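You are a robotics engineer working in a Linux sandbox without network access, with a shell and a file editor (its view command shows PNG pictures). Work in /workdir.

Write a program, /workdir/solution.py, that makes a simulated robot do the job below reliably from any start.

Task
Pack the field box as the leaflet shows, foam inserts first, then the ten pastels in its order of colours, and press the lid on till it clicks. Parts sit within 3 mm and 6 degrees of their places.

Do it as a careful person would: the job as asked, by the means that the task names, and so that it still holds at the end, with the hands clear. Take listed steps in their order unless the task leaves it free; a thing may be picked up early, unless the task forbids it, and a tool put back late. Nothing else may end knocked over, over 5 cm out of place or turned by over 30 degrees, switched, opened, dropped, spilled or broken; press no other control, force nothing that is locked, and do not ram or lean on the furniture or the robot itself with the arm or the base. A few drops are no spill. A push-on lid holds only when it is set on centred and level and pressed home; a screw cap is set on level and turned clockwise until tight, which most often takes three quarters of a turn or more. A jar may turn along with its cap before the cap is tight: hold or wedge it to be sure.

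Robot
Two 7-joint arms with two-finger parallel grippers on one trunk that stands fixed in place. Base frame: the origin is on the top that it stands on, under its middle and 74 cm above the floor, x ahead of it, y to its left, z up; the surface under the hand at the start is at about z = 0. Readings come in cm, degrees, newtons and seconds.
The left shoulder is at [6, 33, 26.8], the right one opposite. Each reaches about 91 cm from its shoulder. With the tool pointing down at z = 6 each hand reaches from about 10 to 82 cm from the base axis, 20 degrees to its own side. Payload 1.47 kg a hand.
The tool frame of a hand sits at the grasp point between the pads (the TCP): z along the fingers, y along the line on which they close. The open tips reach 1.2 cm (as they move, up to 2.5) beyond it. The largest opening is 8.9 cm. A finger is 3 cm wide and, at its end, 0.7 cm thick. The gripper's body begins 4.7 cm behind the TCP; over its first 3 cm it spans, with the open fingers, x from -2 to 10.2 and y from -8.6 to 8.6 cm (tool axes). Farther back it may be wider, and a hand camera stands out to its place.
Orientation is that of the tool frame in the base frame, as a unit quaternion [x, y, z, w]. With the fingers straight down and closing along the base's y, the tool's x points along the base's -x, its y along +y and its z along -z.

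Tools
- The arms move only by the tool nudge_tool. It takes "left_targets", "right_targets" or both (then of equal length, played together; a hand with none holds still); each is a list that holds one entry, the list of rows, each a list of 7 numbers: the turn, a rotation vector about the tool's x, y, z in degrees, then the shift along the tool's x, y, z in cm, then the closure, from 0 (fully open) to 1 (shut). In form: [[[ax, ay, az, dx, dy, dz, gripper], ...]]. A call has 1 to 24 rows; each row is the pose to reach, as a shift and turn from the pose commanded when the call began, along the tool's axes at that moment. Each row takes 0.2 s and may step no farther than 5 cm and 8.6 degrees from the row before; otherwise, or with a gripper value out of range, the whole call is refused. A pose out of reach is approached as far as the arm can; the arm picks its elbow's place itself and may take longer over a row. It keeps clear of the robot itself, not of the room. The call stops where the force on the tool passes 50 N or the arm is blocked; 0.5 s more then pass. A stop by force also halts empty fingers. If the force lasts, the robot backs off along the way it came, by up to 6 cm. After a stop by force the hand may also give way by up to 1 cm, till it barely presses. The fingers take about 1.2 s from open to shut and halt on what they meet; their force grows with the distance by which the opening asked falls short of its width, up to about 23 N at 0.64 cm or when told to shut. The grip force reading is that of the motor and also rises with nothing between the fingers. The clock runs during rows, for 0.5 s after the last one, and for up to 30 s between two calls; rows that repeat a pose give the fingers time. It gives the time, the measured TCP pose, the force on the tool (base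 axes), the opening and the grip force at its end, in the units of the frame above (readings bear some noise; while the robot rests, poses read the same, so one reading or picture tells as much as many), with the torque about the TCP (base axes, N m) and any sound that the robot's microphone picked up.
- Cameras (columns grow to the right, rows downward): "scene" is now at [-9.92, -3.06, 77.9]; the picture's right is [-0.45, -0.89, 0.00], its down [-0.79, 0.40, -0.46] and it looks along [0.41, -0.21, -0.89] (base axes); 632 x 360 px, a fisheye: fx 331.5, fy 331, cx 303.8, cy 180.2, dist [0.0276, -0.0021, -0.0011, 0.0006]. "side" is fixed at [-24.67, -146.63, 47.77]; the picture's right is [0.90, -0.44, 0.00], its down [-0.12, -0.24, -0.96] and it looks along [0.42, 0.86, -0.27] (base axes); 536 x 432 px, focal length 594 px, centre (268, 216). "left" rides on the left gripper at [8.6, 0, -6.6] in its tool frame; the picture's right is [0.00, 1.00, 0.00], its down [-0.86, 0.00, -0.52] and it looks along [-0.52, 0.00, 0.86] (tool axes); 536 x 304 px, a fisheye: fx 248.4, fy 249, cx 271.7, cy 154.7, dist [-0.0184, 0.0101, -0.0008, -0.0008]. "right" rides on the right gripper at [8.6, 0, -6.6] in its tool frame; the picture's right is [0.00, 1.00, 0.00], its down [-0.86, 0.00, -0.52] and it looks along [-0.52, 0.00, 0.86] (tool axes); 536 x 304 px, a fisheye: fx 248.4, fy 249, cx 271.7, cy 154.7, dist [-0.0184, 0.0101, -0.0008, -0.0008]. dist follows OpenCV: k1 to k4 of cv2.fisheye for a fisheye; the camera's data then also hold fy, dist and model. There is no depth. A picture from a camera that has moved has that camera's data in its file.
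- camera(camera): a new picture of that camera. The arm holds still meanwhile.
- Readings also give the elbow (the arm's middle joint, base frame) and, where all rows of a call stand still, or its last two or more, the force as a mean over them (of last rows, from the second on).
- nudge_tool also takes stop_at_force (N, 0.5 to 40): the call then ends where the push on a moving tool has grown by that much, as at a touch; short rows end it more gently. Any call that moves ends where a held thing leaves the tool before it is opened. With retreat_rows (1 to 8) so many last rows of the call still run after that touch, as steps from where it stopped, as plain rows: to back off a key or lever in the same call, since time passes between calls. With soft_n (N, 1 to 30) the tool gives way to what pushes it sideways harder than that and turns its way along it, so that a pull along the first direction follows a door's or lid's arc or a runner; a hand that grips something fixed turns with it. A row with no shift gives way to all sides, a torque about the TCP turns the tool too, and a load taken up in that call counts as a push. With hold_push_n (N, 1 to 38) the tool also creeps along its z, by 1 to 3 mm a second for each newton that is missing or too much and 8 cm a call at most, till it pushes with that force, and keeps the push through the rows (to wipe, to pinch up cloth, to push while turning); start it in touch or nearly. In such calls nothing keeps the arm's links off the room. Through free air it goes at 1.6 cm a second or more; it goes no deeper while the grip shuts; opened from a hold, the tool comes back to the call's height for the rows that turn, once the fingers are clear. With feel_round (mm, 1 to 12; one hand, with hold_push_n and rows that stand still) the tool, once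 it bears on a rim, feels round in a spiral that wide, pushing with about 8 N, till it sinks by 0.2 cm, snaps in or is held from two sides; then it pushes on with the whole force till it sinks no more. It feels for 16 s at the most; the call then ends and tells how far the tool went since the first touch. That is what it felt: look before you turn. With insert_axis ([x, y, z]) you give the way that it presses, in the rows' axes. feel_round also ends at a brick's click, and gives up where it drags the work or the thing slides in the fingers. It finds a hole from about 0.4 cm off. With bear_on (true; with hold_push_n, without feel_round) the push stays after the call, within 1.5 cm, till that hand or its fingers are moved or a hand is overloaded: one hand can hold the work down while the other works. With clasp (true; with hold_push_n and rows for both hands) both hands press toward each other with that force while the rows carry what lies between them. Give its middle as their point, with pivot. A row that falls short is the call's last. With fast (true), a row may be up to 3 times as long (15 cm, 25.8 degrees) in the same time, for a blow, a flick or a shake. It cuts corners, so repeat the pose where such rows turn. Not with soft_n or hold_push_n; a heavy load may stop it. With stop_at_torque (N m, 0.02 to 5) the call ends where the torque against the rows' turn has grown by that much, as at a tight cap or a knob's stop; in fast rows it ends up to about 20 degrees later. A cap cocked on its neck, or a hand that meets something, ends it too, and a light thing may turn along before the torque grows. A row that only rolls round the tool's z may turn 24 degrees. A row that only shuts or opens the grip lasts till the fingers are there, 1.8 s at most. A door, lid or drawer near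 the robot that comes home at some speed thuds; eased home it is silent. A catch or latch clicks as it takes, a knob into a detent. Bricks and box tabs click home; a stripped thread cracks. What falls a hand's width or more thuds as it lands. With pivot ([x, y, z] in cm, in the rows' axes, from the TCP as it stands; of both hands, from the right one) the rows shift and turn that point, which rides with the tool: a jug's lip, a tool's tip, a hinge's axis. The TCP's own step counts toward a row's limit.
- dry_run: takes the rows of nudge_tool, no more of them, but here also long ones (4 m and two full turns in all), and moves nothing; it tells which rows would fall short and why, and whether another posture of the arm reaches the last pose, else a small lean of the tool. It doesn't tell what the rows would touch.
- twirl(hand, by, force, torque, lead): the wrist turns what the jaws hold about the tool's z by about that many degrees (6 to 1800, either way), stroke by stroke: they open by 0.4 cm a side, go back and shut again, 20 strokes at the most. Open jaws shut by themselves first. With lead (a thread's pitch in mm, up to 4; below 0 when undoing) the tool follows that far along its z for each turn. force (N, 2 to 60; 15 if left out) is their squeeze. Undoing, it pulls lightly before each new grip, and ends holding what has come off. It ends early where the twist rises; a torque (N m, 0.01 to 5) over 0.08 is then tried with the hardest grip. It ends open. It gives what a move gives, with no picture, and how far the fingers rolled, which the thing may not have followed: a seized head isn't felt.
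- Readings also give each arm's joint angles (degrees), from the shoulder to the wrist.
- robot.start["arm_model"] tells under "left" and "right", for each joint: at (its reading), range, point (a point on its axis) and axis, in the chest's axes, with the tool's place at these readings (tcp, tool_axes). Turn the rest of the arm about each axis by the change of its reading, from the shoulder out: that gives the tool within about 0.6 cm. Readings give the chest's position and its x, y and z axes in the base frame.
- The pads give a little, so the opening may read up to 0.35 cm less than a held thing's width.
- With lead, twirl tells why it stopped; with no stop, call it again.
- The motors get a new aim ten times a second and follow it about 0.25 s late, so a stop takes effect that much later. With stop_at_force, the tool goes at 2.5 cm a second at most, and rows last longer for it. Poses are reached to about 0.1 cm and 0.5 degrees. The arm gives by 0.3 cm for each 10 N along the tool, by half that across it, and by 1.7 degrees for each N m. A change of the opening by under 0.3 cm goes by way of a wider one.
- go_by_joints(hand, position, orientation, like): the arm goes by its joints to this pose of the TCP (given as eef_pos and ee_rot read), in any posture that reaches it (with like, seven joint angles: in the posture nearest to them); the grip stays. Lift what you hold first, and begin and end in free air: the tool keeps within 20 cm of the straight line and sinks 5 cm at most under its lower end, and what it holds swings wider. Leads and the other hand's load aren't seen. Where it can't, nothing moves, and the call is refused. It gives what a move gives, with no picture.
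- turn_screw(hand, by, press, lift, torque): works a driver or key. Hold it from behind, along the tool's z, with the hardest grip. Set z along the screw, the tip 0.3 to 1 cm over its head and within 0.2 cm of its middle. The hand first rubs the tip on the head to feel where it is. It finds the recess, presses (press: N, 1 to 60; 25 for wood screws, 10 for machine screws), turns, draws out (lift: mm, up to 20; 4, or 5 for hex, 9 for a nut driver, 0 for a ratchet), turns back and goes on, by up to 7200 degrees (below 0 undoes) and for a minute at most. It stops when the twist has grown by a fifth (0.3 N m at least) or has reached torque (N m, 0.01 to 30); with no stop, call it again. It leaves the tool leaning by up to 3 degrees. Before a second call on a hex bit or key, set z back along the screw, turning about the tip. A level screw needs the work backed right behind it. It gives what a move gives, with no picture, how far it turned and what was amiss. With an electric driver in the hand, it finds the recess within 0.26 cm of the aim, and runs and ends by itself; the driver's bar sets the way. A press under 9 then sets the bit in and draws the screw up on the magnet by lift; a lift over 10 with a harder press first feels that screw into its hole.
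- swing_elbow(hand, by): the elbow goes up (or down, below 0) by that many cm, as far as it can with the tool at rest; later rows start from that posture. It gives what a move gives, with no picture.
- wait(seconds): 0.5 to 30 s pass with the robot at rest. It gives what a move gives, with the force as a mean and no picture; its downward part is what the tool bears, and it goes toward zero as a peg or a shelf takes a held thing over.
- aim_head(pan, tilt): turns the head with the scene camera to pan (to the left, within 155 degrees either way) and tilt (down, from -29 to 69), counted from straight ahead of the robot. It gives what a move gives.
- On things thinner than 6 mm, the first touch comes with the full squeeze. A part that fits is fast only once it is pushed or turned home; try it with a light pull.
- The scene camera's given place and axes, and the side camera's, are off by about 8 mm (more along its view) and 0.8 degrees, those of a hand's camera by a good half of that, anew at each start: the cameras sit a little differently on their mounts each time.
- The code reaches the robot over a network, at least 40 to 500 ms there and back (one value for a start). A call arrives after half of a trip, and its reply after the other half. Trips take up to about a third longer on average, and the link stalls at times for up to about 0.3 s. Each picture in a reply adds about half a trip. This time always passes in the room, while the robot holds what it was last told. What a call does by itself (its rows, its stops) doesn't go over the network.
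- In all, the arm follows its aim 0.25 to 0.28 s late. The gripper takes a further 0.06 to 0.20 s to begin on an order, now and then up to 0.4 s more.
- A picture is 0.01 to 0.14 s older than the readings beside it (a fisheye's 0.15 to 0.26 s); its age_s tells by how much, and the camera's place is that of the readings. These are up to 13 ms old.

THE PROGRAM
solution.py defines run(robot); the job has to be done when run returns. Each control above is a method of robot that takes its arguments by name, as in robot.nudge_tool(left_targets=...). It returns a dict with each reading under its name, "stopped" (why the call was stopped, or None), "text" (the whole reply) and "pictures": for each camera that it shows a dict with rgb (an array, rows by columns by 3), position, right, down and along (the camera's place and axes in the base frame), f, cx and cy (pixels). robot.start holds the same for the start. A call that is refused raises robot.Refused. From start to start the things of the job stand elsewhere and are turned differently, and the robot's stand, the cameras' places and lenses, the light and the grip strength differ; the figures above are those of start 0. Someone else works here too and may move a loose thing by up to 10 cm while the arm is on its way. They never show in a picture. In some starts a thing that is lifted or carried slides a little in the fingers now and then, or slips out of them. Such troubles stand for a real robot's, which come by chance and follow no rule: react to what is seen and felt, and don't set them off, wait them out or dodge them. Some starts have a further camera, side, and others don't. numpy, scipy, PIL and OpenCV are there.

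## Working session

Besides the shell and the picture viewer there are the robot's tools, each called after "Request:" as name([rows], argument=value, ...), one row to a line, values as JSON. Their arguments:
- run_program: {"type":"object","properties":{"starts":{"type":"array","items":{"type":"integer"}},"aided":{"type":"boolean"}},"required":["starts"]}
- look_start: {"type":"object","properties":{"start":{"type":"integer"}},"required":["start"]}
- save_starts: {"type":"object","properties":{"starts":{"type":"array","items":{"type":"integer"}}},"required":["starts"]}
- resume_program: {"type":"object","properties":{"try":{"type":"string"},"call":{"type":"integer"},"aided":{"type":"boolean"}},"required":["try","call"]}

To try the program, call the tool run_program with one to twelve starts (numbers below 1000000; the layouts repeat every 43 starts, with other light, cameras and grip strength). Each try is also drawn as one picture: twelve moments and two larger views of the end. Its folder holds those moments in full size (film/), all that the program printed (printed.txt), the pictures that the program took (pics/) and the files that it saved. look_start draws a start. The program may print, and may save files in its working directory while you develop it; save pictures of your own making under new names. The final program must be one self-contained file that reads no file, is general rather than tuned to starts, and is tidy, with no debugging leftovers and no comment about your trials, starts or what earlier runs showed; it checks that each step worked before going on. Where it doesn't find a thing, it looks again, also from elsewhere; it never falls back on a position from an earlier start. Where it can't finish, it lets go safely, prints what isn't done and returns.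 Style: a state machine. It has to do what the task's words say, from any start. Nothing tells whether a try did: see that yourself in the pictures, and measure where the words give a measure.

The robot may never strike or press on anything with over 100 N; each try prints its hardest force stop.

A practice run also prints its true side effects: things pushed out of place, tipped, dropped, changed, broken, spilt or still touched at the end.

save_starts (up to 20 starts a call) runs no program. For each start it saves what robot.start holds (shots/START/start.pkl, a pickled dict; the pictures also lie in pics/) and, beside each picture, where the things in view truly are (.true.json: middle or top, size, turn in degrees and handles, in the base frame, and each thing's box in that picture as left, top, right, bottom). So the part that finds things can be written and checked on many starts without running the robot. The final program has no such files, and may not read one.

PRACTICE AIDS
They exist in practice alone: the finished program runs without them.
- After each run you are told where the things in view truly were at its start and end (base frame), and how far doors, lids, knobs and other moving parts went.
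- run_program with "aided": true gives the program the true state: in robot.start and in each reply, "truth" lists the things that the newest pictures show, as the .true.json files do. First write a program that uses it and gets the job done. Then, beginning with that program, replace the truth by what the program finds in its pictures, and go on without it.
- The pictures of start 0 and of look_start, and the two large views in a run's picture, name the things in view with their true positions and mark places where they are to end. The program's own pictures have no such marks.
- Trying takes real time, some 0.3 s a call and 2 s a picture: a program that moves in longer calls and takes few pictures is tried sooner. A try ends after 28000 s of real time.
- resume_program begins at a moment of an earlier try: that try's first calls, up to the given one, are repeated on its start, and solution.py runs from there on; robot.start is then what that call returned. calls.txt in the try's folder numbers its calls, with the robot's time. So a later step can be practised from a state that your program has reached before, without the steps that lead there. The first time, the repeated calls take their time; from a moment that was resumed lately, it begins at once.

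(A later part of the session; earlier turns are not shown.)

View /workdir/v/a.png

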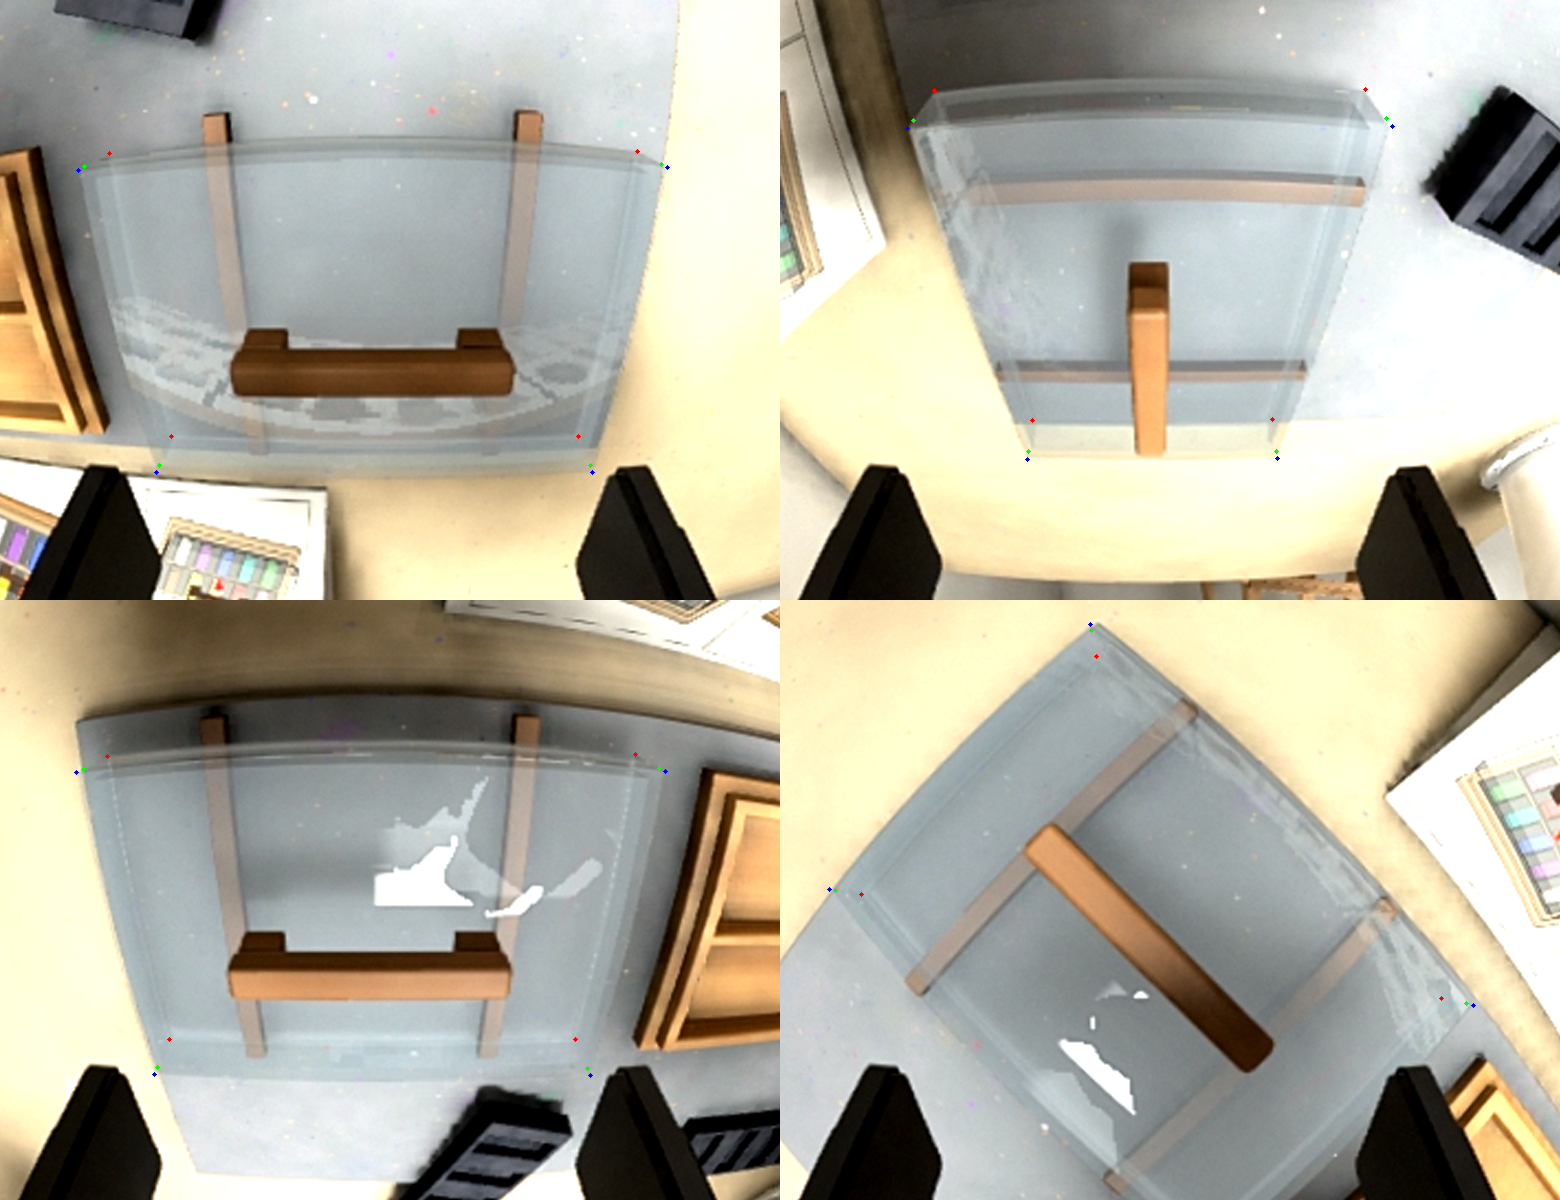

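```bash
cd /workdir && ls -la . parts && cat parts/00_head.py parts/10_geometry.py parts/20_vision.py
```

```text
.:
total 104
drwxr-xr-x  8 agent agent 4096 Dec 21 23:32 .
drwxr-xr-x 22 root  root  4096 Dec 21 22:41 ..
-rw-r--r--  1 agent agent 4983 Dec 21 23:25 ba.py
-rw-r--r--  1 agent agent 2223 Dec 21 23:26 ba2.py
-rw-r--r--  1 agent agent 1155 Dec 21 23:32 ba3.py
-rw-r--r--  1 agent agent  867 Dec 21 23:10 cam0.py
-rw-r--r--  1 agent agent 1267 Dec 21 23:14 ex1.py
-rw-r--r--  1 agent agent 1032 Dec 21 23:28 ex2.py
-rw-r--r--  1 agent agent 2010 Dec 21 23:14 explore_common.py
-rw-r--r--  1 agent agent 6547 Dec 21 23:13 lib0.py
-rw-r--r--  1 agent agent  484 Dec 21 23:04 ls_starts.py
-rw-r--r--  1 agent agent  846 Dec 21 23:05 mont.py
drwxr-xr-x  2 agent agent 4096 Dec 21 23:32 parts
drwxr-xr-x  2 agent agent 4096 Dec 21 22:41 pics
-rw-r--r--  1 agent agent 1736 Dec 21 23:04 plan.py
drwxr-xr-x  7 agent agent 4096 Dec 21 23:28 runs
-rw-r--r--  1 agent agent  508 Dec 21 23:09 sheet.py
drwxr-xr-x 48 agent agent 4096 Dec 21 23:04 shots
-rw-r--r--  1 agent agent 9589 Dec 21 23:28 solution.py
drwxr-xr-x  3 agent agent 4096 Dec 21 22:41 start0
-rw-r--r--  1 agent agent  263 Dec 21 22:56 up.py
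drwxr-xr-x  2 agent agent 4096 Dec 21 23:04 v

parts:
total 52
drwxr-xr-x 2 agent agent  4096 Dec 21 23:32 .
drwxr-xr-x 8 agent agent  4096 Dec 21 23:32 ..
-rw-r--r-- 1 agent agent   168 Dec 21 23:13 00_head.py
-rw-r--r-- 1 agent agent  2796 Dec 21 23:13 10_geometry.py
-rw-r--r-- 1 agent agent 10230 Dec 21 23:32 20_vision.py
-rw-r--r-- 1 agent agent  5189 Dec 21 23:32 25_things.py
-rw-r--r-- 1 agent agent  3583 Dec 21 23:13 30_arm.py
-rw-r--r-- 1 agent agent  3967 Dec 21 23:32 35_hand.py
-rw-r--r-- 1 agent agent  4627 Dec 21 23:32 40_room.py
import itertools

import cv2
import numpy as np
from scipy import ndimage
from scipy.optimize import linear_sum_assignment
from scipy.spatial.transform import Rotation

# ---------------------------------------------------------------------------
# Poses (4 x 4 matrices, cm) and solids (rows of x0, x1, y0, y1, z0, z1)
# ---------------------------------------------------------------------------

UP = np.array([0.0, 0.0, 1.0])


def pose(position=(0, 0, 0), rotation=None):
    T = np.eye(4)
    T[:3, 3] = position
    if rotation is not None:
        T[:3, :3] = rotation
    return T


def turn(axis, degrees):
    return pose(rotation=Rotation.from_euler(axis, degrees, degrees=True).as_matrix())


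def shift(x=0.0, y=0.0, z=0.0):
    return pose((x, y, z))


def flat(x, y, z, yaw):
    return shift(x, y, z) @ turn("z", yaw)


def twist(v):
    """The pose for a shift v[:3] and a rotation vector v[3:6] in degrees."""
    return pose(v[:3], Rotation.from_rotvec(np.array(v[3:6]), degrees=True).as_matrix())


def untwist(T):
    return np.r_[T[:3, 3], Rotation.from_matrix(T[:3, :3]).as_rotvec(degrees=True)]


def inverse(T):
    return pose(-T[:3, :3].T @ T[:3, 3], T[:3, :3].T)


def apply(T, points):
    return np.asarray(points, float) @ T[:3, :3].T + T[:3, 3]


def blend(A, B, share):
    return A @ twist(share * untwist(inverse(A) @ B))


def gap(A, B):
    """Distance in cm and angle in degrees between two poses."""
    v = untwist(inverse(A) @ B)
    return np.linalg.norm(v[:3]), np.linalg.norm(v[3:])


def yaw_of(T):
    return np.degrees(np.arctan2(T[1, 0], T[0, 0]))


def tilt_of(T):
    return np.degrees(np.arccos(np.clip(abs(T[2, 2]), 0, 1)))


def wrap(degrees, period=360.0):
    return (degrees + period / 2) % period - period / 2


def at_height(T, z):
    return pose((T[0, 3], T[1, 3], z), T[:3, :3])


def slab(x, y, z0, z1, at=(0.0, 0.0)):
    """A solid of size x by y about a point, between two heights."""
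    return [at[0] - x / 2, at[0] + x / 2, at[1] - y / 2, at[1] + y / 2, z0, z1]


def corners(solid):
    return np.array(list(itertools.product(solid[0:2], solid[2:4], solid[4:6])), float)


def distance_to(solids, points):
    """Signed distance from each point to the nearest of the solids."""
    solids = np.atleast_2d(solids)
    p = points[..., None, :]
    out = np.maximum(solids[:, 0::2] - p, p - solids[:, 1::2])
    return (np.linalg.norm(np.maximum(out, 0), axis=-1) + np.minimum(out.max(-1), 0)).min(-1)


def hidden_by(solids, eye, points):
    """Which points are hidden from the eye by the solids."""
    solids = np.atleast_2d(solids)
    ray = (eye - points)[:, None, :]
    ray = np.where(np.abs(ray) < 1e-9, 1e-9, ray)
    a = (solids[:, 0::2] - points[:, None, :]) / ray
    b = (solids[:, 1::2] - points[:, None, :]) / ray
    enter, leave = np.minimum(a, b).max(-1), np.maximum(a, b).min(-1)
    return ((leave > np.maximum(enter, 0)) & (enter < 1)).any(-1)


FINGERS_DOWN = turn("x", 180)

# ---------------------------------------------------------------------------
# Pictures, and fitting the edges of a known shape to them
# ---------------------------------------------------------------------------

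def tip_reach(opening):
    """How far the finger tips stand beyond the TCP: the fingers swing on 5.5 cm links."""
    return np.sqrt(5.5 ** 2 - (opening / 2 - 0.9) ** 2) - 2.98


def finger_solids(opening, margin=0.0):
    """The fingers and their links, in the tool frame."""
    tip, half = tip_reach(opening), opening / 2
    pieces = [(1.5, half, half + 0.75, tip - 1.4, tip),
              (1.5, half, half + 1.3, tip - 3.8, tip - 1.4),
              (1.3, half + 0.3, half + 2.8, tip - 6.0, tip - 3.6),
              (1.3, 0.0, half + 4.2, -8.0, tip - 5.2)]
    solids = np.array([[-x, x, *sorted((side * y0, side * y1)), z0, z1]
                       for x, y0, y1, z0, z1 in pieces for side in (1, -1)])
    return solids + margin * np.array([-1, 1] * 3)


class Lens:
    """The hand camera: its given data, and what they are off by (shift, turn, focal length, centre)."""

    SPREAD = np.array([0.4, 0.4, 0.7, 0.6, 0.6, 0.6, 0.005, 1.5, 1.5])

    def __init__(self, picture, tool):
        axes = Rotation.from_matrix(np.array([picture["right"], picture["down"], picture["along"]]).T)
        self.mount = inverse(tool) @ pose(picture["position"], axes.as_matrix())
        self.focal = np.array([picture["f"], picture.get("fy", picture["f"])])
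        self.centre = np.array([picture["cx"], picture["cy"]])
        self.error = np.zeros(9)
        self.angles = np.linspace(0, 1.45, 1000)
        if picture.get("model") == "fisheye":
            self.radii = self.angles * np.polyval(np.r_[picture["dist"][::-1], 1], self.angles ** 2)
        else:
            self.radii = np.tan(self.angles)


class View:
    """One picture of the hand camera, with the hand's pose and opening when it was taken."""

    def __init__(self, rgb, tool, opening, lens):
        self.rgb = cv2.GaussianBlur(rgb.astype(np.float32), (0, 0), 0.6)
        self.tool, self.opening, self.lens = tool, opening, lens

    def camera(self, error=None):
        return self.tool @ self.lens.mount @ twist(self.lens.error if error is None else error)

    @property
    def eye(self):
        return self.camera()[:3, 3]

    def project(self, points, error=None):
        lens = self.lens
        error = lens.error if error is None else error
        q = apply(inverse(self.camera(error)), points)
        off_axis = np.maximum(np.hypot(q[..., 0], q[..., 1]), 1e-9)
        radius = np.interp(np.arctan2(off_axis, q[..., 2]), lens.angles, lens.radii)
        return q[..., :2] * (radius / off_axis)[..., None] * lens.focal * (1 + error[6]) + lens.centre + error[7:9]

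    def rays(self, uv):
        lens = self.lens
        xy = (np.asarray(uv, float) - lens.centre - lens.error[7:9]) / (lens.focal * (1 + lens.error[6]))
        radius = np.maximum(np.linalg.norm(xy, axis=-1, keepdims=True), 1e-9)
        angle = np.interp(radius, lens.radii, lens.angles)
        return np.concatenate([xy / radius * np.sin(angle), np.cos(angle)], -1) @ self.camera()[:3, :3].T

    def on_plane(self, uv, z):
        rays, eye = self.rays(uv), self.eye
        return eye + rays * (z - eye[2]) / np.minimum(rays[..., 2:], -1e-3)

    def sees(self, points, border=4.0):
        """Which points lie in the picture and are not behind the fingers."""
        points = np.asarray(points, float)
        uv = self.project(points)
        height, width = self.rgb.shape[:2]
        inside = ((uv > border) & (uv < [width - 1 - border, height - 1 - border])).all(-1)
        inside &= np.linalg.norm((uv - self.lens.centre) / self.lens.focal, axis=-1) < 1.02
        to_tool = inverse(self.tool)
        fingers = finger_solids(self.opening, 0.15)
        inside[inside] = ~hidden_by(fingers, apply(to_tool, self.eye), apply(to_tool, points[inside]))
        return inside

    def sample(self, uv):
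        """Colours at sub-pixel places."""
        where = [uv[..., 1], uv[..., 0]]
        return np.stack([ndimage.map_coordinates(self.rgb[..., c], where, order=1, mode="nearest")
                         for c in range(3)], -1)

    def colours(self, points):
        return self.sample(self.project(points))


class Shape:
    """A body made of solids, with points along its outer edges and the two faces that meet there."""

    def __init__(self, solids, spacing, top_only=False, clear=False):
        self.solids = np.array(solids, float)
        self.top_only, self.clear = top_only, clear
        rows = []
        for solid, along in itertools.product(self.solids, range(3)):
            low, size = solid[0::2], solid[1::2] - solid[0::2]
            count = int((size[along] - 0.3) / spacing) + 1
            i, j = (along + 1) % 3, (along + 2) % 3
            for a, b in itertools.product((0, 1), repeat=2):
                points = np.tile(low + size / 2, (count, 1))
                points[:, along] += (np.arange(count) - (count - 1) / 2) * spacing
                points[:, i], points[:, j] = low[i] + a * size[i], low[j] + b * size[j]
                upper, lower = sorted([np.eye(3)[i] * (2 * a - 1), np.eye(3)[j] * (2 * b - 1)], key=lambda n: -n[2])
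                free = np.all([distance_to(self.solids, points + 0.02 * d) > 0
                               for d in (upper - lower, lower - upper, upper + lower)], 0)
                widths = abs(size @ lower), min(abs(size @ upper), 1.2)
                rows += [np.r_[p, np.eye(3)[along], upper, lower, widths] for p in points[free]]
        rows = np.array(rows)
        self.points, self.along, self.upper, self.lower, self.widths = np.split(rows, [3, 6, 9, 12], axis=1)
        self.hull = np.c_[self.solids[:, 0::2].min(0), self.solids[:, 1::2].max(0)].ravel()


def find_edges(view, shape, T, reach, covers):
    """Looks across each visible edge of the shape at pose T, up to reach pixels, for a step in colour.

    Returns the edge points found, their normals and places in the picture, and how many were looked for."""
    eye = apply(inverse(T), view.eye)
    distance = np.linalg.norm(eye - shape.points, axis=1, keepdims=True)
    ray = (eye - shape.points) / distance
    facing = np.c_[(ray * shape.upper).sum(1), (ray * shape.lower).sum(1)]
    face_pixels = shape.widths * facing / distance * view.lens.focal[0]
    outward = shape.upper + shape.lower
    crease, top = (facing > 0).all(1), shape.upper[:, 2] > 0.5
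    outline = ~crease & ~hidden_by(shape.solids, eye, shape.points + 0.12 * outward - 5 * ray)
    keep = (facing > 0.05).any(1) & ~((face_pixels > 0) & (face_pixels < 2.5)).any(1)
    keep &= (crease | outline) & top if shape.top_only else (crease & top) | outline
    keep &= ~hidden_by(shape.solids, eye, shape.points + 0.01 * outward)
    world = apply(T, shape.points + 0.01 * outward)
    keep[keep] = view.sees(world[keep])
    for place, solids in covers:
        keep[keep] = ~hidden_by(solids, apply(inverse(place), view.eye), apply(inverse(place), world[keep]))
    points, crease = shape.points[keep], crease[keep]
    if not len(points):
        return points, np.zeros((0, 2)), np.zeros((0, 2)), 0

    uv = view.project(apply(T, points))
    tangent = view.project(apply(T, points + 0.1 * shape.along[keep])) - uv
    tangent /= np.linalg.norm(tangent, axis=1, keepdims=True) + 1e-9
    normal = np.c_[-tangent[:, 1], tangent[:, 0]]
    off_face = np.where(facing[keep, :1] > 0, shape.lower[keep], shape.upper[keep])
    normal *= np.sign(((view.project(apply(T, points + 0.1 * off_face)) - uv) * normal).sum(1))[:, None]

    offsets = np.arange(-reach - 1, reach + 1.01, 0.5)
    line = uv[:, None] + offsets[:, None] * normal[:, None]
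    profile = np.mean([view.sample(line + k * tangent[:, None]) for k in (-1.5, 0, 1.5)], 0)
    slope, offsets = profile[:, 2:] - profile[:, :-2], offsets[1:-1]
    strength = np.linalg.norm(slope, axis=2)
    if not shape.clear:
        strength[crease] = np.maximum(-slope[crease].sum(2) / np.sqrt(3), 0)
    peak = (strength[:, 1:-1] >= strength[:, :-2]) & (strength[:, 1:-1] > strength[:, 2:])
    score = strength[:, 1:-1] * peak * np.exp(-0.5 * (offsets[1:-1] / (0.8 * reach)) ** 2)
    best, each = score.argmax(1) + 1, np.arange(len(points))
    before, at, after = (strength[each, best + k] for k in (-1, 0, 1))
    offset = offsets[best] + 0.25 * (before - after) / np.minimum(before - 2 * at + after, -1e-6)
    found = (score.max(1) > 0) & (at > 1.5 + (0.02 if shape.clear else 0.06) * profile.mean((1, 2)))
    return points[found], normal[found], (uv + offset[:, None] * normal)[found], len(points)


def fit(shapes, views, T, spread, reaches, covers=(), calibrate=False):
    """Moves the pose T, within its spread, till the shapes' edges lie on those of the pictures.

    With calibrate, the camera's error is found too. Returns the pose and the share of edges that match."""
    lens = views[0].lens
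    x, centre = np.r_[np.zeros(6), lens.error], np.zeros(15)
    count = 15 if calibrate else 6
    prior = 1 / np.r_[spread, Lens.SPREAD][:count] ** 2

    def misses(x):
        placed = T @ twist(x)
        return np.concatenate([((view.project(apply(placed, points), x[6:]) - uv) * normal).sum(1)
                               for view, (points, normal, uv, _) in edges])

    for reach in reaches:
        edges = [(view, find_edges(view, shape, T @ twist(x), reach, covers)) for view in views for shape in shapes]
        miss = misses(x)
        J = np.stack([(misses(x + step) - miss) / 1e-3 for step in 1e-3 * np.eye(15)[:count]], 1)
        change = np.zeros(count)
        for scale in (0.7, 0.4, 0.3):
            weight = (1 + ((miss + J @ change) / (scale * reach)) ** 2) ** -2 / max(1.0, reach / 2) ** 2
            change = -np.linalg.solve(J.T @ (J * weight[:, None]) + np.diag(prior),
                                      J.T @ (weight * miss) + prior * (x - centre)[:count])
        x[:count] += change
        lens.error = x[6:].copy()
    sought = sum(edge[3] for _, edge in edges)
    return T @ twist(x), (np.abs(misses(x)) < 0.8).sum() / max(sought, 12)


FINE = (3, 2, 1.5, 1.5)
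MEDIUM = (7, 5, 4) + FINE
COARSE = (14, 12, 10) + MEDIUM
```

```bash
cd /workdir && cat parts/25_things.py parts/30_arm.py parts/35_hand.py parts/40_room.py
```

```text
# ---------------------------------------------------------------------------
# The things of the job. The box frame lies on the table under the box's middle,
# x toward the leaflet and y to the left; the parts' frames match it when packed.
# ---------------------------------------------------------------------------

COLOUR_ROWS = (("pink", "red", "orange", "yellow", "brown"),     # the leaflet's back row, left to right
               ("green", "teal", "blue", "purple", "white"))     # its front row
ROW_X = (3.2, -3.2)
SLOT_Y = (7.2, 3.6, 0.0, -3.6, -7.2)
BOARD_TOP, BOX_FLOOR, BOX_LEDGE, BOX_RIM = 1.0, 1.6, 2.15, 3.2
SLOT_DEPTH = 0.8


def frame(outer, inner, z0, z1):
    """Four walls between an outer and an inner rectangle."""
    (X, Y), (x, y) = np.array(outer) / 2, np.array(inner) / 2
    return [[-X, -x, -Y, Y, z0, z1], [x, X, -Y, Y, z0, z1], [-x, x, -Y, -y, z0, z1], [-x, x, y, Y, z0, z1]]


def insert_solids():
    ends = [-9.3] + sorted(y + side for y in SLOT_Y for side in (-1, 1)) + [9.3]
    ribs = [[-2.4, 2.4, a, b, -0.8, 0.8] for a, b in zip(ends[0::2], ends[1::2])]
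    return [slab(5.6, 18.6, -0.8, 0.8 - SLOT_DEPTH)] + frame((5.6, 18.6), (4.8, 0), -0.8, 0.8)[:2] + ribs


BOX = Shape([slab(15.3, 21.9, BOARD_TOP, BOX_FLOOR), slab(0.6, 18.8, BOX_FLOOR, BOX_RIM)]
            + frame((15.3, 21.9), (12.2, 18.8), BOARD_TOP, BOX_LEDGE)
            + frame((13.8, 20.4), (12.2, 18.8), BOX_FLOOR, BOX_RIM), 0.6, top_only=True)
INSERT = Shape(insert_solids(), 0.4)
PASTEL = Shape([slab(4.6, 1.8, -0.9, 0.9)], 0.2)
LID_TRAY = Shape([slab(14.8, 21.4, 0, 2.6)], 0.4, top_only=True, clear=True)
LID_HANDLE = Shape([slab(1.4, 10, 4.2, 5.3)] + [slab(1.4, 1.6, 2.6, 4.2, (0, y)) for y in (4.2, -4.2)], 0.25)
BOARD = Shape([slab(30, 76, 0, BOARD_TOP)], 1.0, top_only=True)
LEAFLET = Shape([[0, 0.3, -21, 21, 0, 30.6]], 1.0)
LEAFLET_LEAN = 30.0


class Part:
    """A loose thing to be packed, and what is known of its pose."""

    def __init__(self, kind, name, shapes, place):
        self.kind, self.name, self.shapes, self.place = kind, name, shapes, place
        self.solids = np.vstack([shape.solids for shape in shapes])
        self.pose = None
        self.packed = False
        self.attempts = 0
        self.bad_grasps = set()


def packing_list():
    """The parts in the leaflet's order, each with its place in the box frame."""
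    parts = [Part("insert", f"{row} foam insert", [INSERT], shift(x, 0, BOX_FLOOR + 0.8))
             for row, x in zip(("back", "front"), ROW_X)]
    for x, colours in zip(ROW_X, COLOUR_ROWS):
        parts += [Part("pastel", colour, [PASTEL], shift(x, y, BOX_RIM - SLOT_DEPTH + 0.9))
                  for y, colour in zip(SLOT_Y, colours)]
    return parts + [Part("lid", "lid", [LID_HANDLE, LID_TRAY], shift(0, 0, BOX_LEDGE))]


class Grasp:
    """A way to hold a part: the tool's pose in the part's frame.

    A part can be packed straight from a direct grasp; from any other it is set down and taken anew."""

    def __init__(self, tip, yaw, pitch, width, opening, direct, cost, roll=0.0):
        self.tool = (shift(*tip) @ turn("z", yaw) @ FINGERS_DOWN @ turn("x", roll) @ turn("y", pitch)
                     @ shift(z=-tip_reach(width)))
        self.width, self.opening, self.direct, self.cost = width, opening, direct, cost


def grasps_for(kind):
    def dip(pitch):
        return 1.5 * abs(np.sin(np.radians(pitch)))

    def along(yaw, distance):
        return distance * np.cos(np.radians(yaw)), distance * np.sin(np.radians(yaw))

    grasps = []
    if kind == "pastel":
        for yaw, pitch, room in itertools.product((0, 180, 90, 270), range(-60, 61, 15), (1.6, 0.8)):
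            across = yaw % 180 == 0
            width, direct = (1.8 if across else 4.6), abs(pitch) <= 15
            height = -0.9 + (0.65 if direct else 0.3) + dip(pitch)
            cost = abs(pitch) / 15 + (0 if across else 1.5) + (1.6 - room) * 2
            for slide, skew, roll in [(0, 0, 0), (1.2, 0, 0), (-1.2, 0, 0)] + [
                    (slide, skew, roll) for slide in (0, 1.2, -1.2) for skew, roll in ((20, 0), (-20, 0))
                    if not direct and across and room > 1]:
                grasps.append(Grasp((*along(yaw, slide + np.sign(pitch) * (0 if direct else 0.6)), height),
                                    yaw + skew, pitch, width, width + room + abs(skew) * 0.07, direct,
                                    cost + abs(slide) * (1.5 if across else 3) + abs(skew) / 5, roll))
    elif kind == "insert":
        for yaw, pitch, y in itertools.product((0, 180), (0, 12, -12), (0, 3.6, -3.6)):
            grasps.append(Grasp((0, y, 0.8 - SLOT_DEPTH + 0.12 + dip(pitch)), yaw, pitch, 5.2, 6.3, True,
                                abs(pitch) / 4 + abs(y)))
        for yaw, pitch, y in itertools.product((90, 270), range(-45, 46, 15), (0, 3.6, -3.6, 7.2, -7.2)):
            grasps.append(Grasp((0, y, -0.45 + dip(pitch)), yaw, pitch, 5.6, 7.2, False, abs(pitch) / 15 + abs(y) / 2))
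    else:
        for yaw, pitch in itertools.product((90, 270), (0, 15, -15, 30, -30)):
            grasps.append(Grasp((0, 0, 3.2 + dip(pitch)), yaw, pitch, 1.4, 4.0, True, abs(pitch) / 10))
    return grasps

# ---------------------------------------------------------------------------
# The arm's kinematics
# ---------------------------------------------------------------------------

class Chain:
    """Forward and inverse kinematics of one arm, for many postures at once."""

    def __init__(self, start, side):
        model = start["arm_model"][side]
        chest = pose(start["chest position"], np.array(start["chest axes"]).T)
        axes = np.array(model["axis"]) @ chest[:3, :3].T
        self.axes = axes / np.linalg.norm(axes, axis=1, keepdims=True)
        self.points = apply(chest, model["point"])
        self.tool = chest @ pose(model["tcp"], Rotation.from_matrix(np.array(model["tool_axes"]).T).as_matrix())
        self.at = np.array(model["at"])
        self.low, self.high = np.array(model["range"]).T
        self.shoulder = self.points[0]
        self.sense = np.sign(self.axes[0, 2])

    def forward(self, q):
        """Tool poses, joint points and joint axes for postures q (n x 7, degrees)."""
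        q = np.atleast_2d(q)
        angle = np.radians(q - self.at)
        R, t = np.tile(np.eye(3), (len(q), 1, 1)), np.zeros((len(q), 3))
        points, axes = [], []
        for j, (axis, point) in enumerate(zip(self.axes, self.points)):
            points.append(R @ point + t)
            axes.append(R @ axis)
            K = np.cross(np.eye(3), axis)
            a = angle[:, j, None, None]
            R = R @ (np.eye(3) + np.sin(a) * K + (1 - np.cos(a)) * (K @ K))
            t = points[-1] - R @ point
        T = np.tile(np.eye(4), (len(q), 1, 1))
        T[:, :3, :3] = R @ self.tool[:3, :3]
        T[:, :3, 3] = R @ self.tool[:3, 3] + t
        return T, np.stack(points, 1), np.stack(axes, 1)

    def solve(self, targets, seeds=None, margin=3.0, rounds=40):
        """Postures for the tool poses, elbow up, and whether each reaches its pose."""
        targets = np.array(targets).reshape(-1, 4, 4)
        q = self.seeds(targets) if seeds is None else np.broadcast_to(seeds, (len(targets), 7)).astype(float)
        low, high = self.low + margin, self.high - margin
        for step in range(rounds + 1):
            T, points, axes = self.forward(q)
            spin = Rotation.from_matrix(targets[:, :3, :3] @ T[:, :3, :3].transpose(0, 2, 1)).as_rotvec()
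            error = np.hstack([(targets[:, :3, 3] - T[:, :3, 3]) / 30, spin])
            if step == rounds:
                break
            J = np.concatenate([np.cross(axes, T[:, None, :3, 3] - points) / 30, axes], 2).transpose(0, 2, 1)
            push = np.einsum("nij,ni->nj", J, error)
            J = J * ~(((q <= low) & (push < 0)) | ((q >= high) & (push > 0)))[:, None, :]
            inv = J.transpose(0, 2, 1) @ np.linalg.inv(J @ J.transpose(0, 2, 1) + 5e-4 * np.eye(6))
            relax = -np.radians(q) * [0, 0, 0.3, 0, 0.05, 0, 0] * (step < 0.7 * rounds)
            dq = np.degrees(relax + np.einsum("nij,nj->ni", inv, error - np.einsum("nij,nj->ni", J, relax)))
            q = np.clip(q + dq * np.minimum(1, 20 / (np.abs(dq).max(1, keepdims=True) + 1e-9)), low, high)
        return q, np.linalg.norm(error, axis=1) < 2e-3

    def seeds(self, targets):
        wrist = targets[:, :3, 3] - 24 * targets[:, :3, 2] - self.shoulder
        bearing = np.degrees(np.arctan2(wrist[:, 1], wrist[:, 0]))
        yaw = np.degrees(np.arctan2(targets[:, 0, 1], -targets[:, 1, 1]))
        q = np.tile([0.0, 0, 0, 125, 0, 55, 0], (len(targets), 1))
        q[:, 0] = self.sense * bearing
        q[:, 6] = np.clip(self.sense * wrap(bearing - yaw), -170, 170)
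        return q

def hand_spheres(opening):
    """Points and radii that cover the gripper and its camera, in the tool frame."""
    fingers = [np.array(list(itertools.product(np.linspace(s[0], s[1], 4), s[2:4], np.linspace(s[4], s[5], 2))))
               for s in finger_solids(opening)[:6]]
    fingers = np.vstack(fingers)
    knuckle = opening / 2 + 2.4
    body = np.array([[0, knuckle, -5.5, 2.0], [0, -knuckle, -5.5, 2.0], [0, 2.5, -7.5, 2.8], [0, -2.5, -7.5, 2.8],
                     [0, 0, -11.5, 5.0], [0, 0, -17, 5.0], [8, 0, -7.4, 2.9], [5, 0, -10, 3.0]])
    return np.vstack([fingers, body[:, :3]]), np.r_[np.zeros(len(fingers)), body[:, 3]]


class Hand:
    """Moves one arm and keeps its latest readings."""

    WIDEST = 8.9

    def __init__(self, robot, side):
        self.robot, self.side = robot, side
        self.chain = Chain(robot.start, side)
        self.reply = robot.start
        self.aim = self.pose
        self.closure = 1 - self.opening / self.WIDEST
        self.lens = Lens(robot.start["pictures"][side], self.pose)

    def read(self, name):
        return self.reply[f"{self.side}_{name}"]

    @property
    def pose(self):
        return pose(self.read("eef_pos"), Rotation.from_quat(self.read("ee_rot")).as_matrix())

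    @property
    def joints(self):
        return np.array(self.read("joint angles"), float)

    @property
    def opening(self):
        return float(self.read("grip_width"))

    def rows(self, poses):
        closure = float(np.clip(self.closure, 0, 1))
        steps = [untwist(inverse(self.aim) @ T) for T in poses]
        return {f"{self.side}_targets": [[[*map(float, v[3:]), *map(float, v[:3]), closure] for v in steps]]}

    def follow(self, waypoints, step=4.0, hold=0, **options):
        """Moves in straight lines through the waypoints. Returns why it was stopped, or None."""
        poses, last = [], self.aim
        for T in waypoints:
            distance, angle = gap(last, T)
            count = int(max(1, np.ceil(distance / step), np.ceil(angle / 7.5)))
            poses += [blend(last, T, k / count) for k in range(1, count + 1)]
            last = T
        poses += [last] * hold
        for first in range(0, len(poses), 24):
            batch = poses[first:first + 24]
            self.reply = self.robot.nudge_tool(**self.rows(batch), **options)
            distance, angle = gap(batch[-1], self.pose)
            stopped = self.reply["stopped"] or ("fell short" if distance > 1.5 or angle > 6 else None)
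            self.aim = self.pose if stopped or options.get("hold_push_n") else batch[-1]
            if stopped:
                return stopped
        return None

    def move(self, T, **options):
        """A move through free air; what the arm is off by afterwards goes into the next move."""
        stopped = self.follow([T], **options)
        self.aim = blend(self.aim, self.pose, 0.4)
        return stopped

    def touch(self, T, force, step=0.4):
        """Moves slowly toward T and tells whether something was met on the way."""
        return self.follow([T], step=step, stop_at_force=force) is not None

    def reaches(self, T):
        return not any("short" in key for key in self.robot.dry_run(**self.rows([T])))

    def open_to(self, opening):
        self.closure = 1 - opening / self.WIDEST
        self.follow([self.aim], hold=1)

    def go_by_joints(self, T, joints):
        try:
            self.reply = self.robot.go_by_joints(
                hand=self.side, position=T[:3, 3].tolist(), like=[float(q) for q in joints],
                orientation=Rotation.from_matrix(T[:3, :3]).as_quat().tolist())
        except self.robot.Refused:
            return False
        self.aim = self.pose
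        return not self.reply["stopped"]

    def look(self):
        self.reply = self.robot.wait(seconds=0.5)
        picture = self.robot.camera(camera=self.side)["pictures"][self.side]
        return View(picture["rgb"], self.pose, self.opening, self.lens)

# ---------------------------------------------------------------------------
# Keeping clear: what stands where, and ways through it
# ---------------------------------------------------------------------------

class Room:
    """The table and what is known to stand on it."""

    TABLE = [[-200, 200, -200, 200, -50, 0]]
    HEAD_POST = [[-9, 7, -6, 6, 0, 11], [-20, 3, -3, 3, 0, 80]]
    ARM_BASE = [slab(13, 6, 0, 1.5), slab(6, 13, 0, 1.5), slab(10.4, 10.4, 0, 1.5), slab(9, 9, 0, 33)]
    LEAFLET_AND_STAND = [[0, 14, -21, 21, -8, 30.6]]
    RAILS = [slab(18, 0.8, 0, 1.8, (5.5, y)) for y in (19.5, 31.5)]

    def __init__(self, shoulders):
        self.bases = [shift(p[0], p[1]) for p in shoulders]
        self.box = self.board = self.leaflet = None
        self.parts = packing_list()

    def obstacles(self, but=()):
        things = [(pose(), self.TABLE + self.HEAD_POST)] + [(T, self.ARM_BASE) for T in self.bases]
        if self.box is not None:
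            things.append((self.box, BOX.solids))
        if self.board is not None:
            things.append((self.board, [BOARD.hull] + self.RAILS))
        if self.leaflet is not None:
            things.append((self.leaflet, self.LEAFLET_AND_STAND))
        return things + self.covers(but)

    def covers(self, but=()):
        return [(part.pose, part.solids) for part in self.parts if part.pose is not None and part not in but]

    def clearance(self, points, radii=0.0, but=(), far=6.0):
        """The least distance of each set of spheres (n x m x 3) from the obstacles, up to far."""
        least = np.full(points.shape[:-1], far + np.max(radii))
        for T, solids in self.obstacles(but):
            solids = np.array(solids, float)
            local = apply(inverse(T), points)
            near = ((local > solids[:, 0::2].min(0) - least[..., None])
                    & (local < solids[:, 1::2].max(0) + least[..., None])).all(-1)
            least[near] = np.minimum(least[near], distance_to(solids, local[near]))
        return np.minimum((least - radii).min(-1), far)

    def hand_clearance(self, tools, opening, but=(), load=None):
        """The clearance of the gripper, and of the points of its load, at each tool pose."""
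        points, radii = hand_spheres(opening)
        if load is not None:
            points, radii = np.vstack([points, load]), np.r_[radii, np.zeros(len(load))]
        tools = np.array(tools)
        return self.clearance(np.einsum("nij,mj->nmi", tools[:, :3, :3], points) + tools[:, None, :3, 3], radii, but)

    def arm_clearance(self, chain, joints):
        """The clearance of the forearm and the wrist in each posture."""
        _, points, _ = chain.forward(joints)
        elbow, wrist, flange = points[:, 3], points[:, 4], points[:, 6]
        spheres = [elbow + share * (wrist - elbow) for share in np.linspace(0, 1, 7)] + [flange]
        return self.clearance(np.stack(spheres, 1), 5.5)

    def height_under(self, T, hull):
        """The level of the flat ground under a part at pose T, or None where that ground is not flat."""
        local = apply(inverse(self.board) @ T, corners(hull))
        inside = np.minimum(BOARD.hull[1] - np.abs(local[:, 0]), BOARD.hull[3] - np.abs(local[:, 1]))
        return BOARD_TOP if inside.min() > 0.5 else None


def plan_way(room, hand, goal, joints, load=None, but=(), margin=1.2):
    """Waypoints to the goal that follow the joints' own way, as low as keeps everything clear."""
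    start, chain = hand.aim, hand.chain
    count = int(max(2, np.abs(joints - hand.joints).max() / 6, gap(start, goal)[0] / 3, gap(start, goal)[1] / 6)) + 1
    shares = np.linspace(0, 1, count + 1)
    seeds = hand.joints + shares[:, None] * (joints - hand.joints)
    way = chain.forward(seeds)[0]
    way[0], way[-1] = start, goal
    level = start[2, 3] + shares * (goal[2, 3] - start[2, 3])
    opening = max(hand.opening, hand.WIDEST * (1 - hand.closure)) if load is None else hand.opening
    needed = min(margin, room.hand_clearance([start, goal], opening, but, load).min() - 0.1)
    for floor in (0, 9, 11, 14, 18, 23, 29, 36):
        raised = way.copy()
        raised[:, 2, 3] = np.maximum(level, floor)
        postures, reached = chain.solve(raised, seeds, margin=0.5, rounds=15)
        poses = [blend(start, raised[0], 0.5), *raised, blend(raised[-1], goal, 0.5)]
        if (reached[1:-1].all() and room.hand_clearance(poses, opening, but, load).min() >= needed
                and room.arm_clearance(chain, postures[1:-1]).min() > 0.5):
            return [T for T in raised if gap(T, start)[0] + gap(T, start)[1] > 0.01] + [goal]
    return None
```

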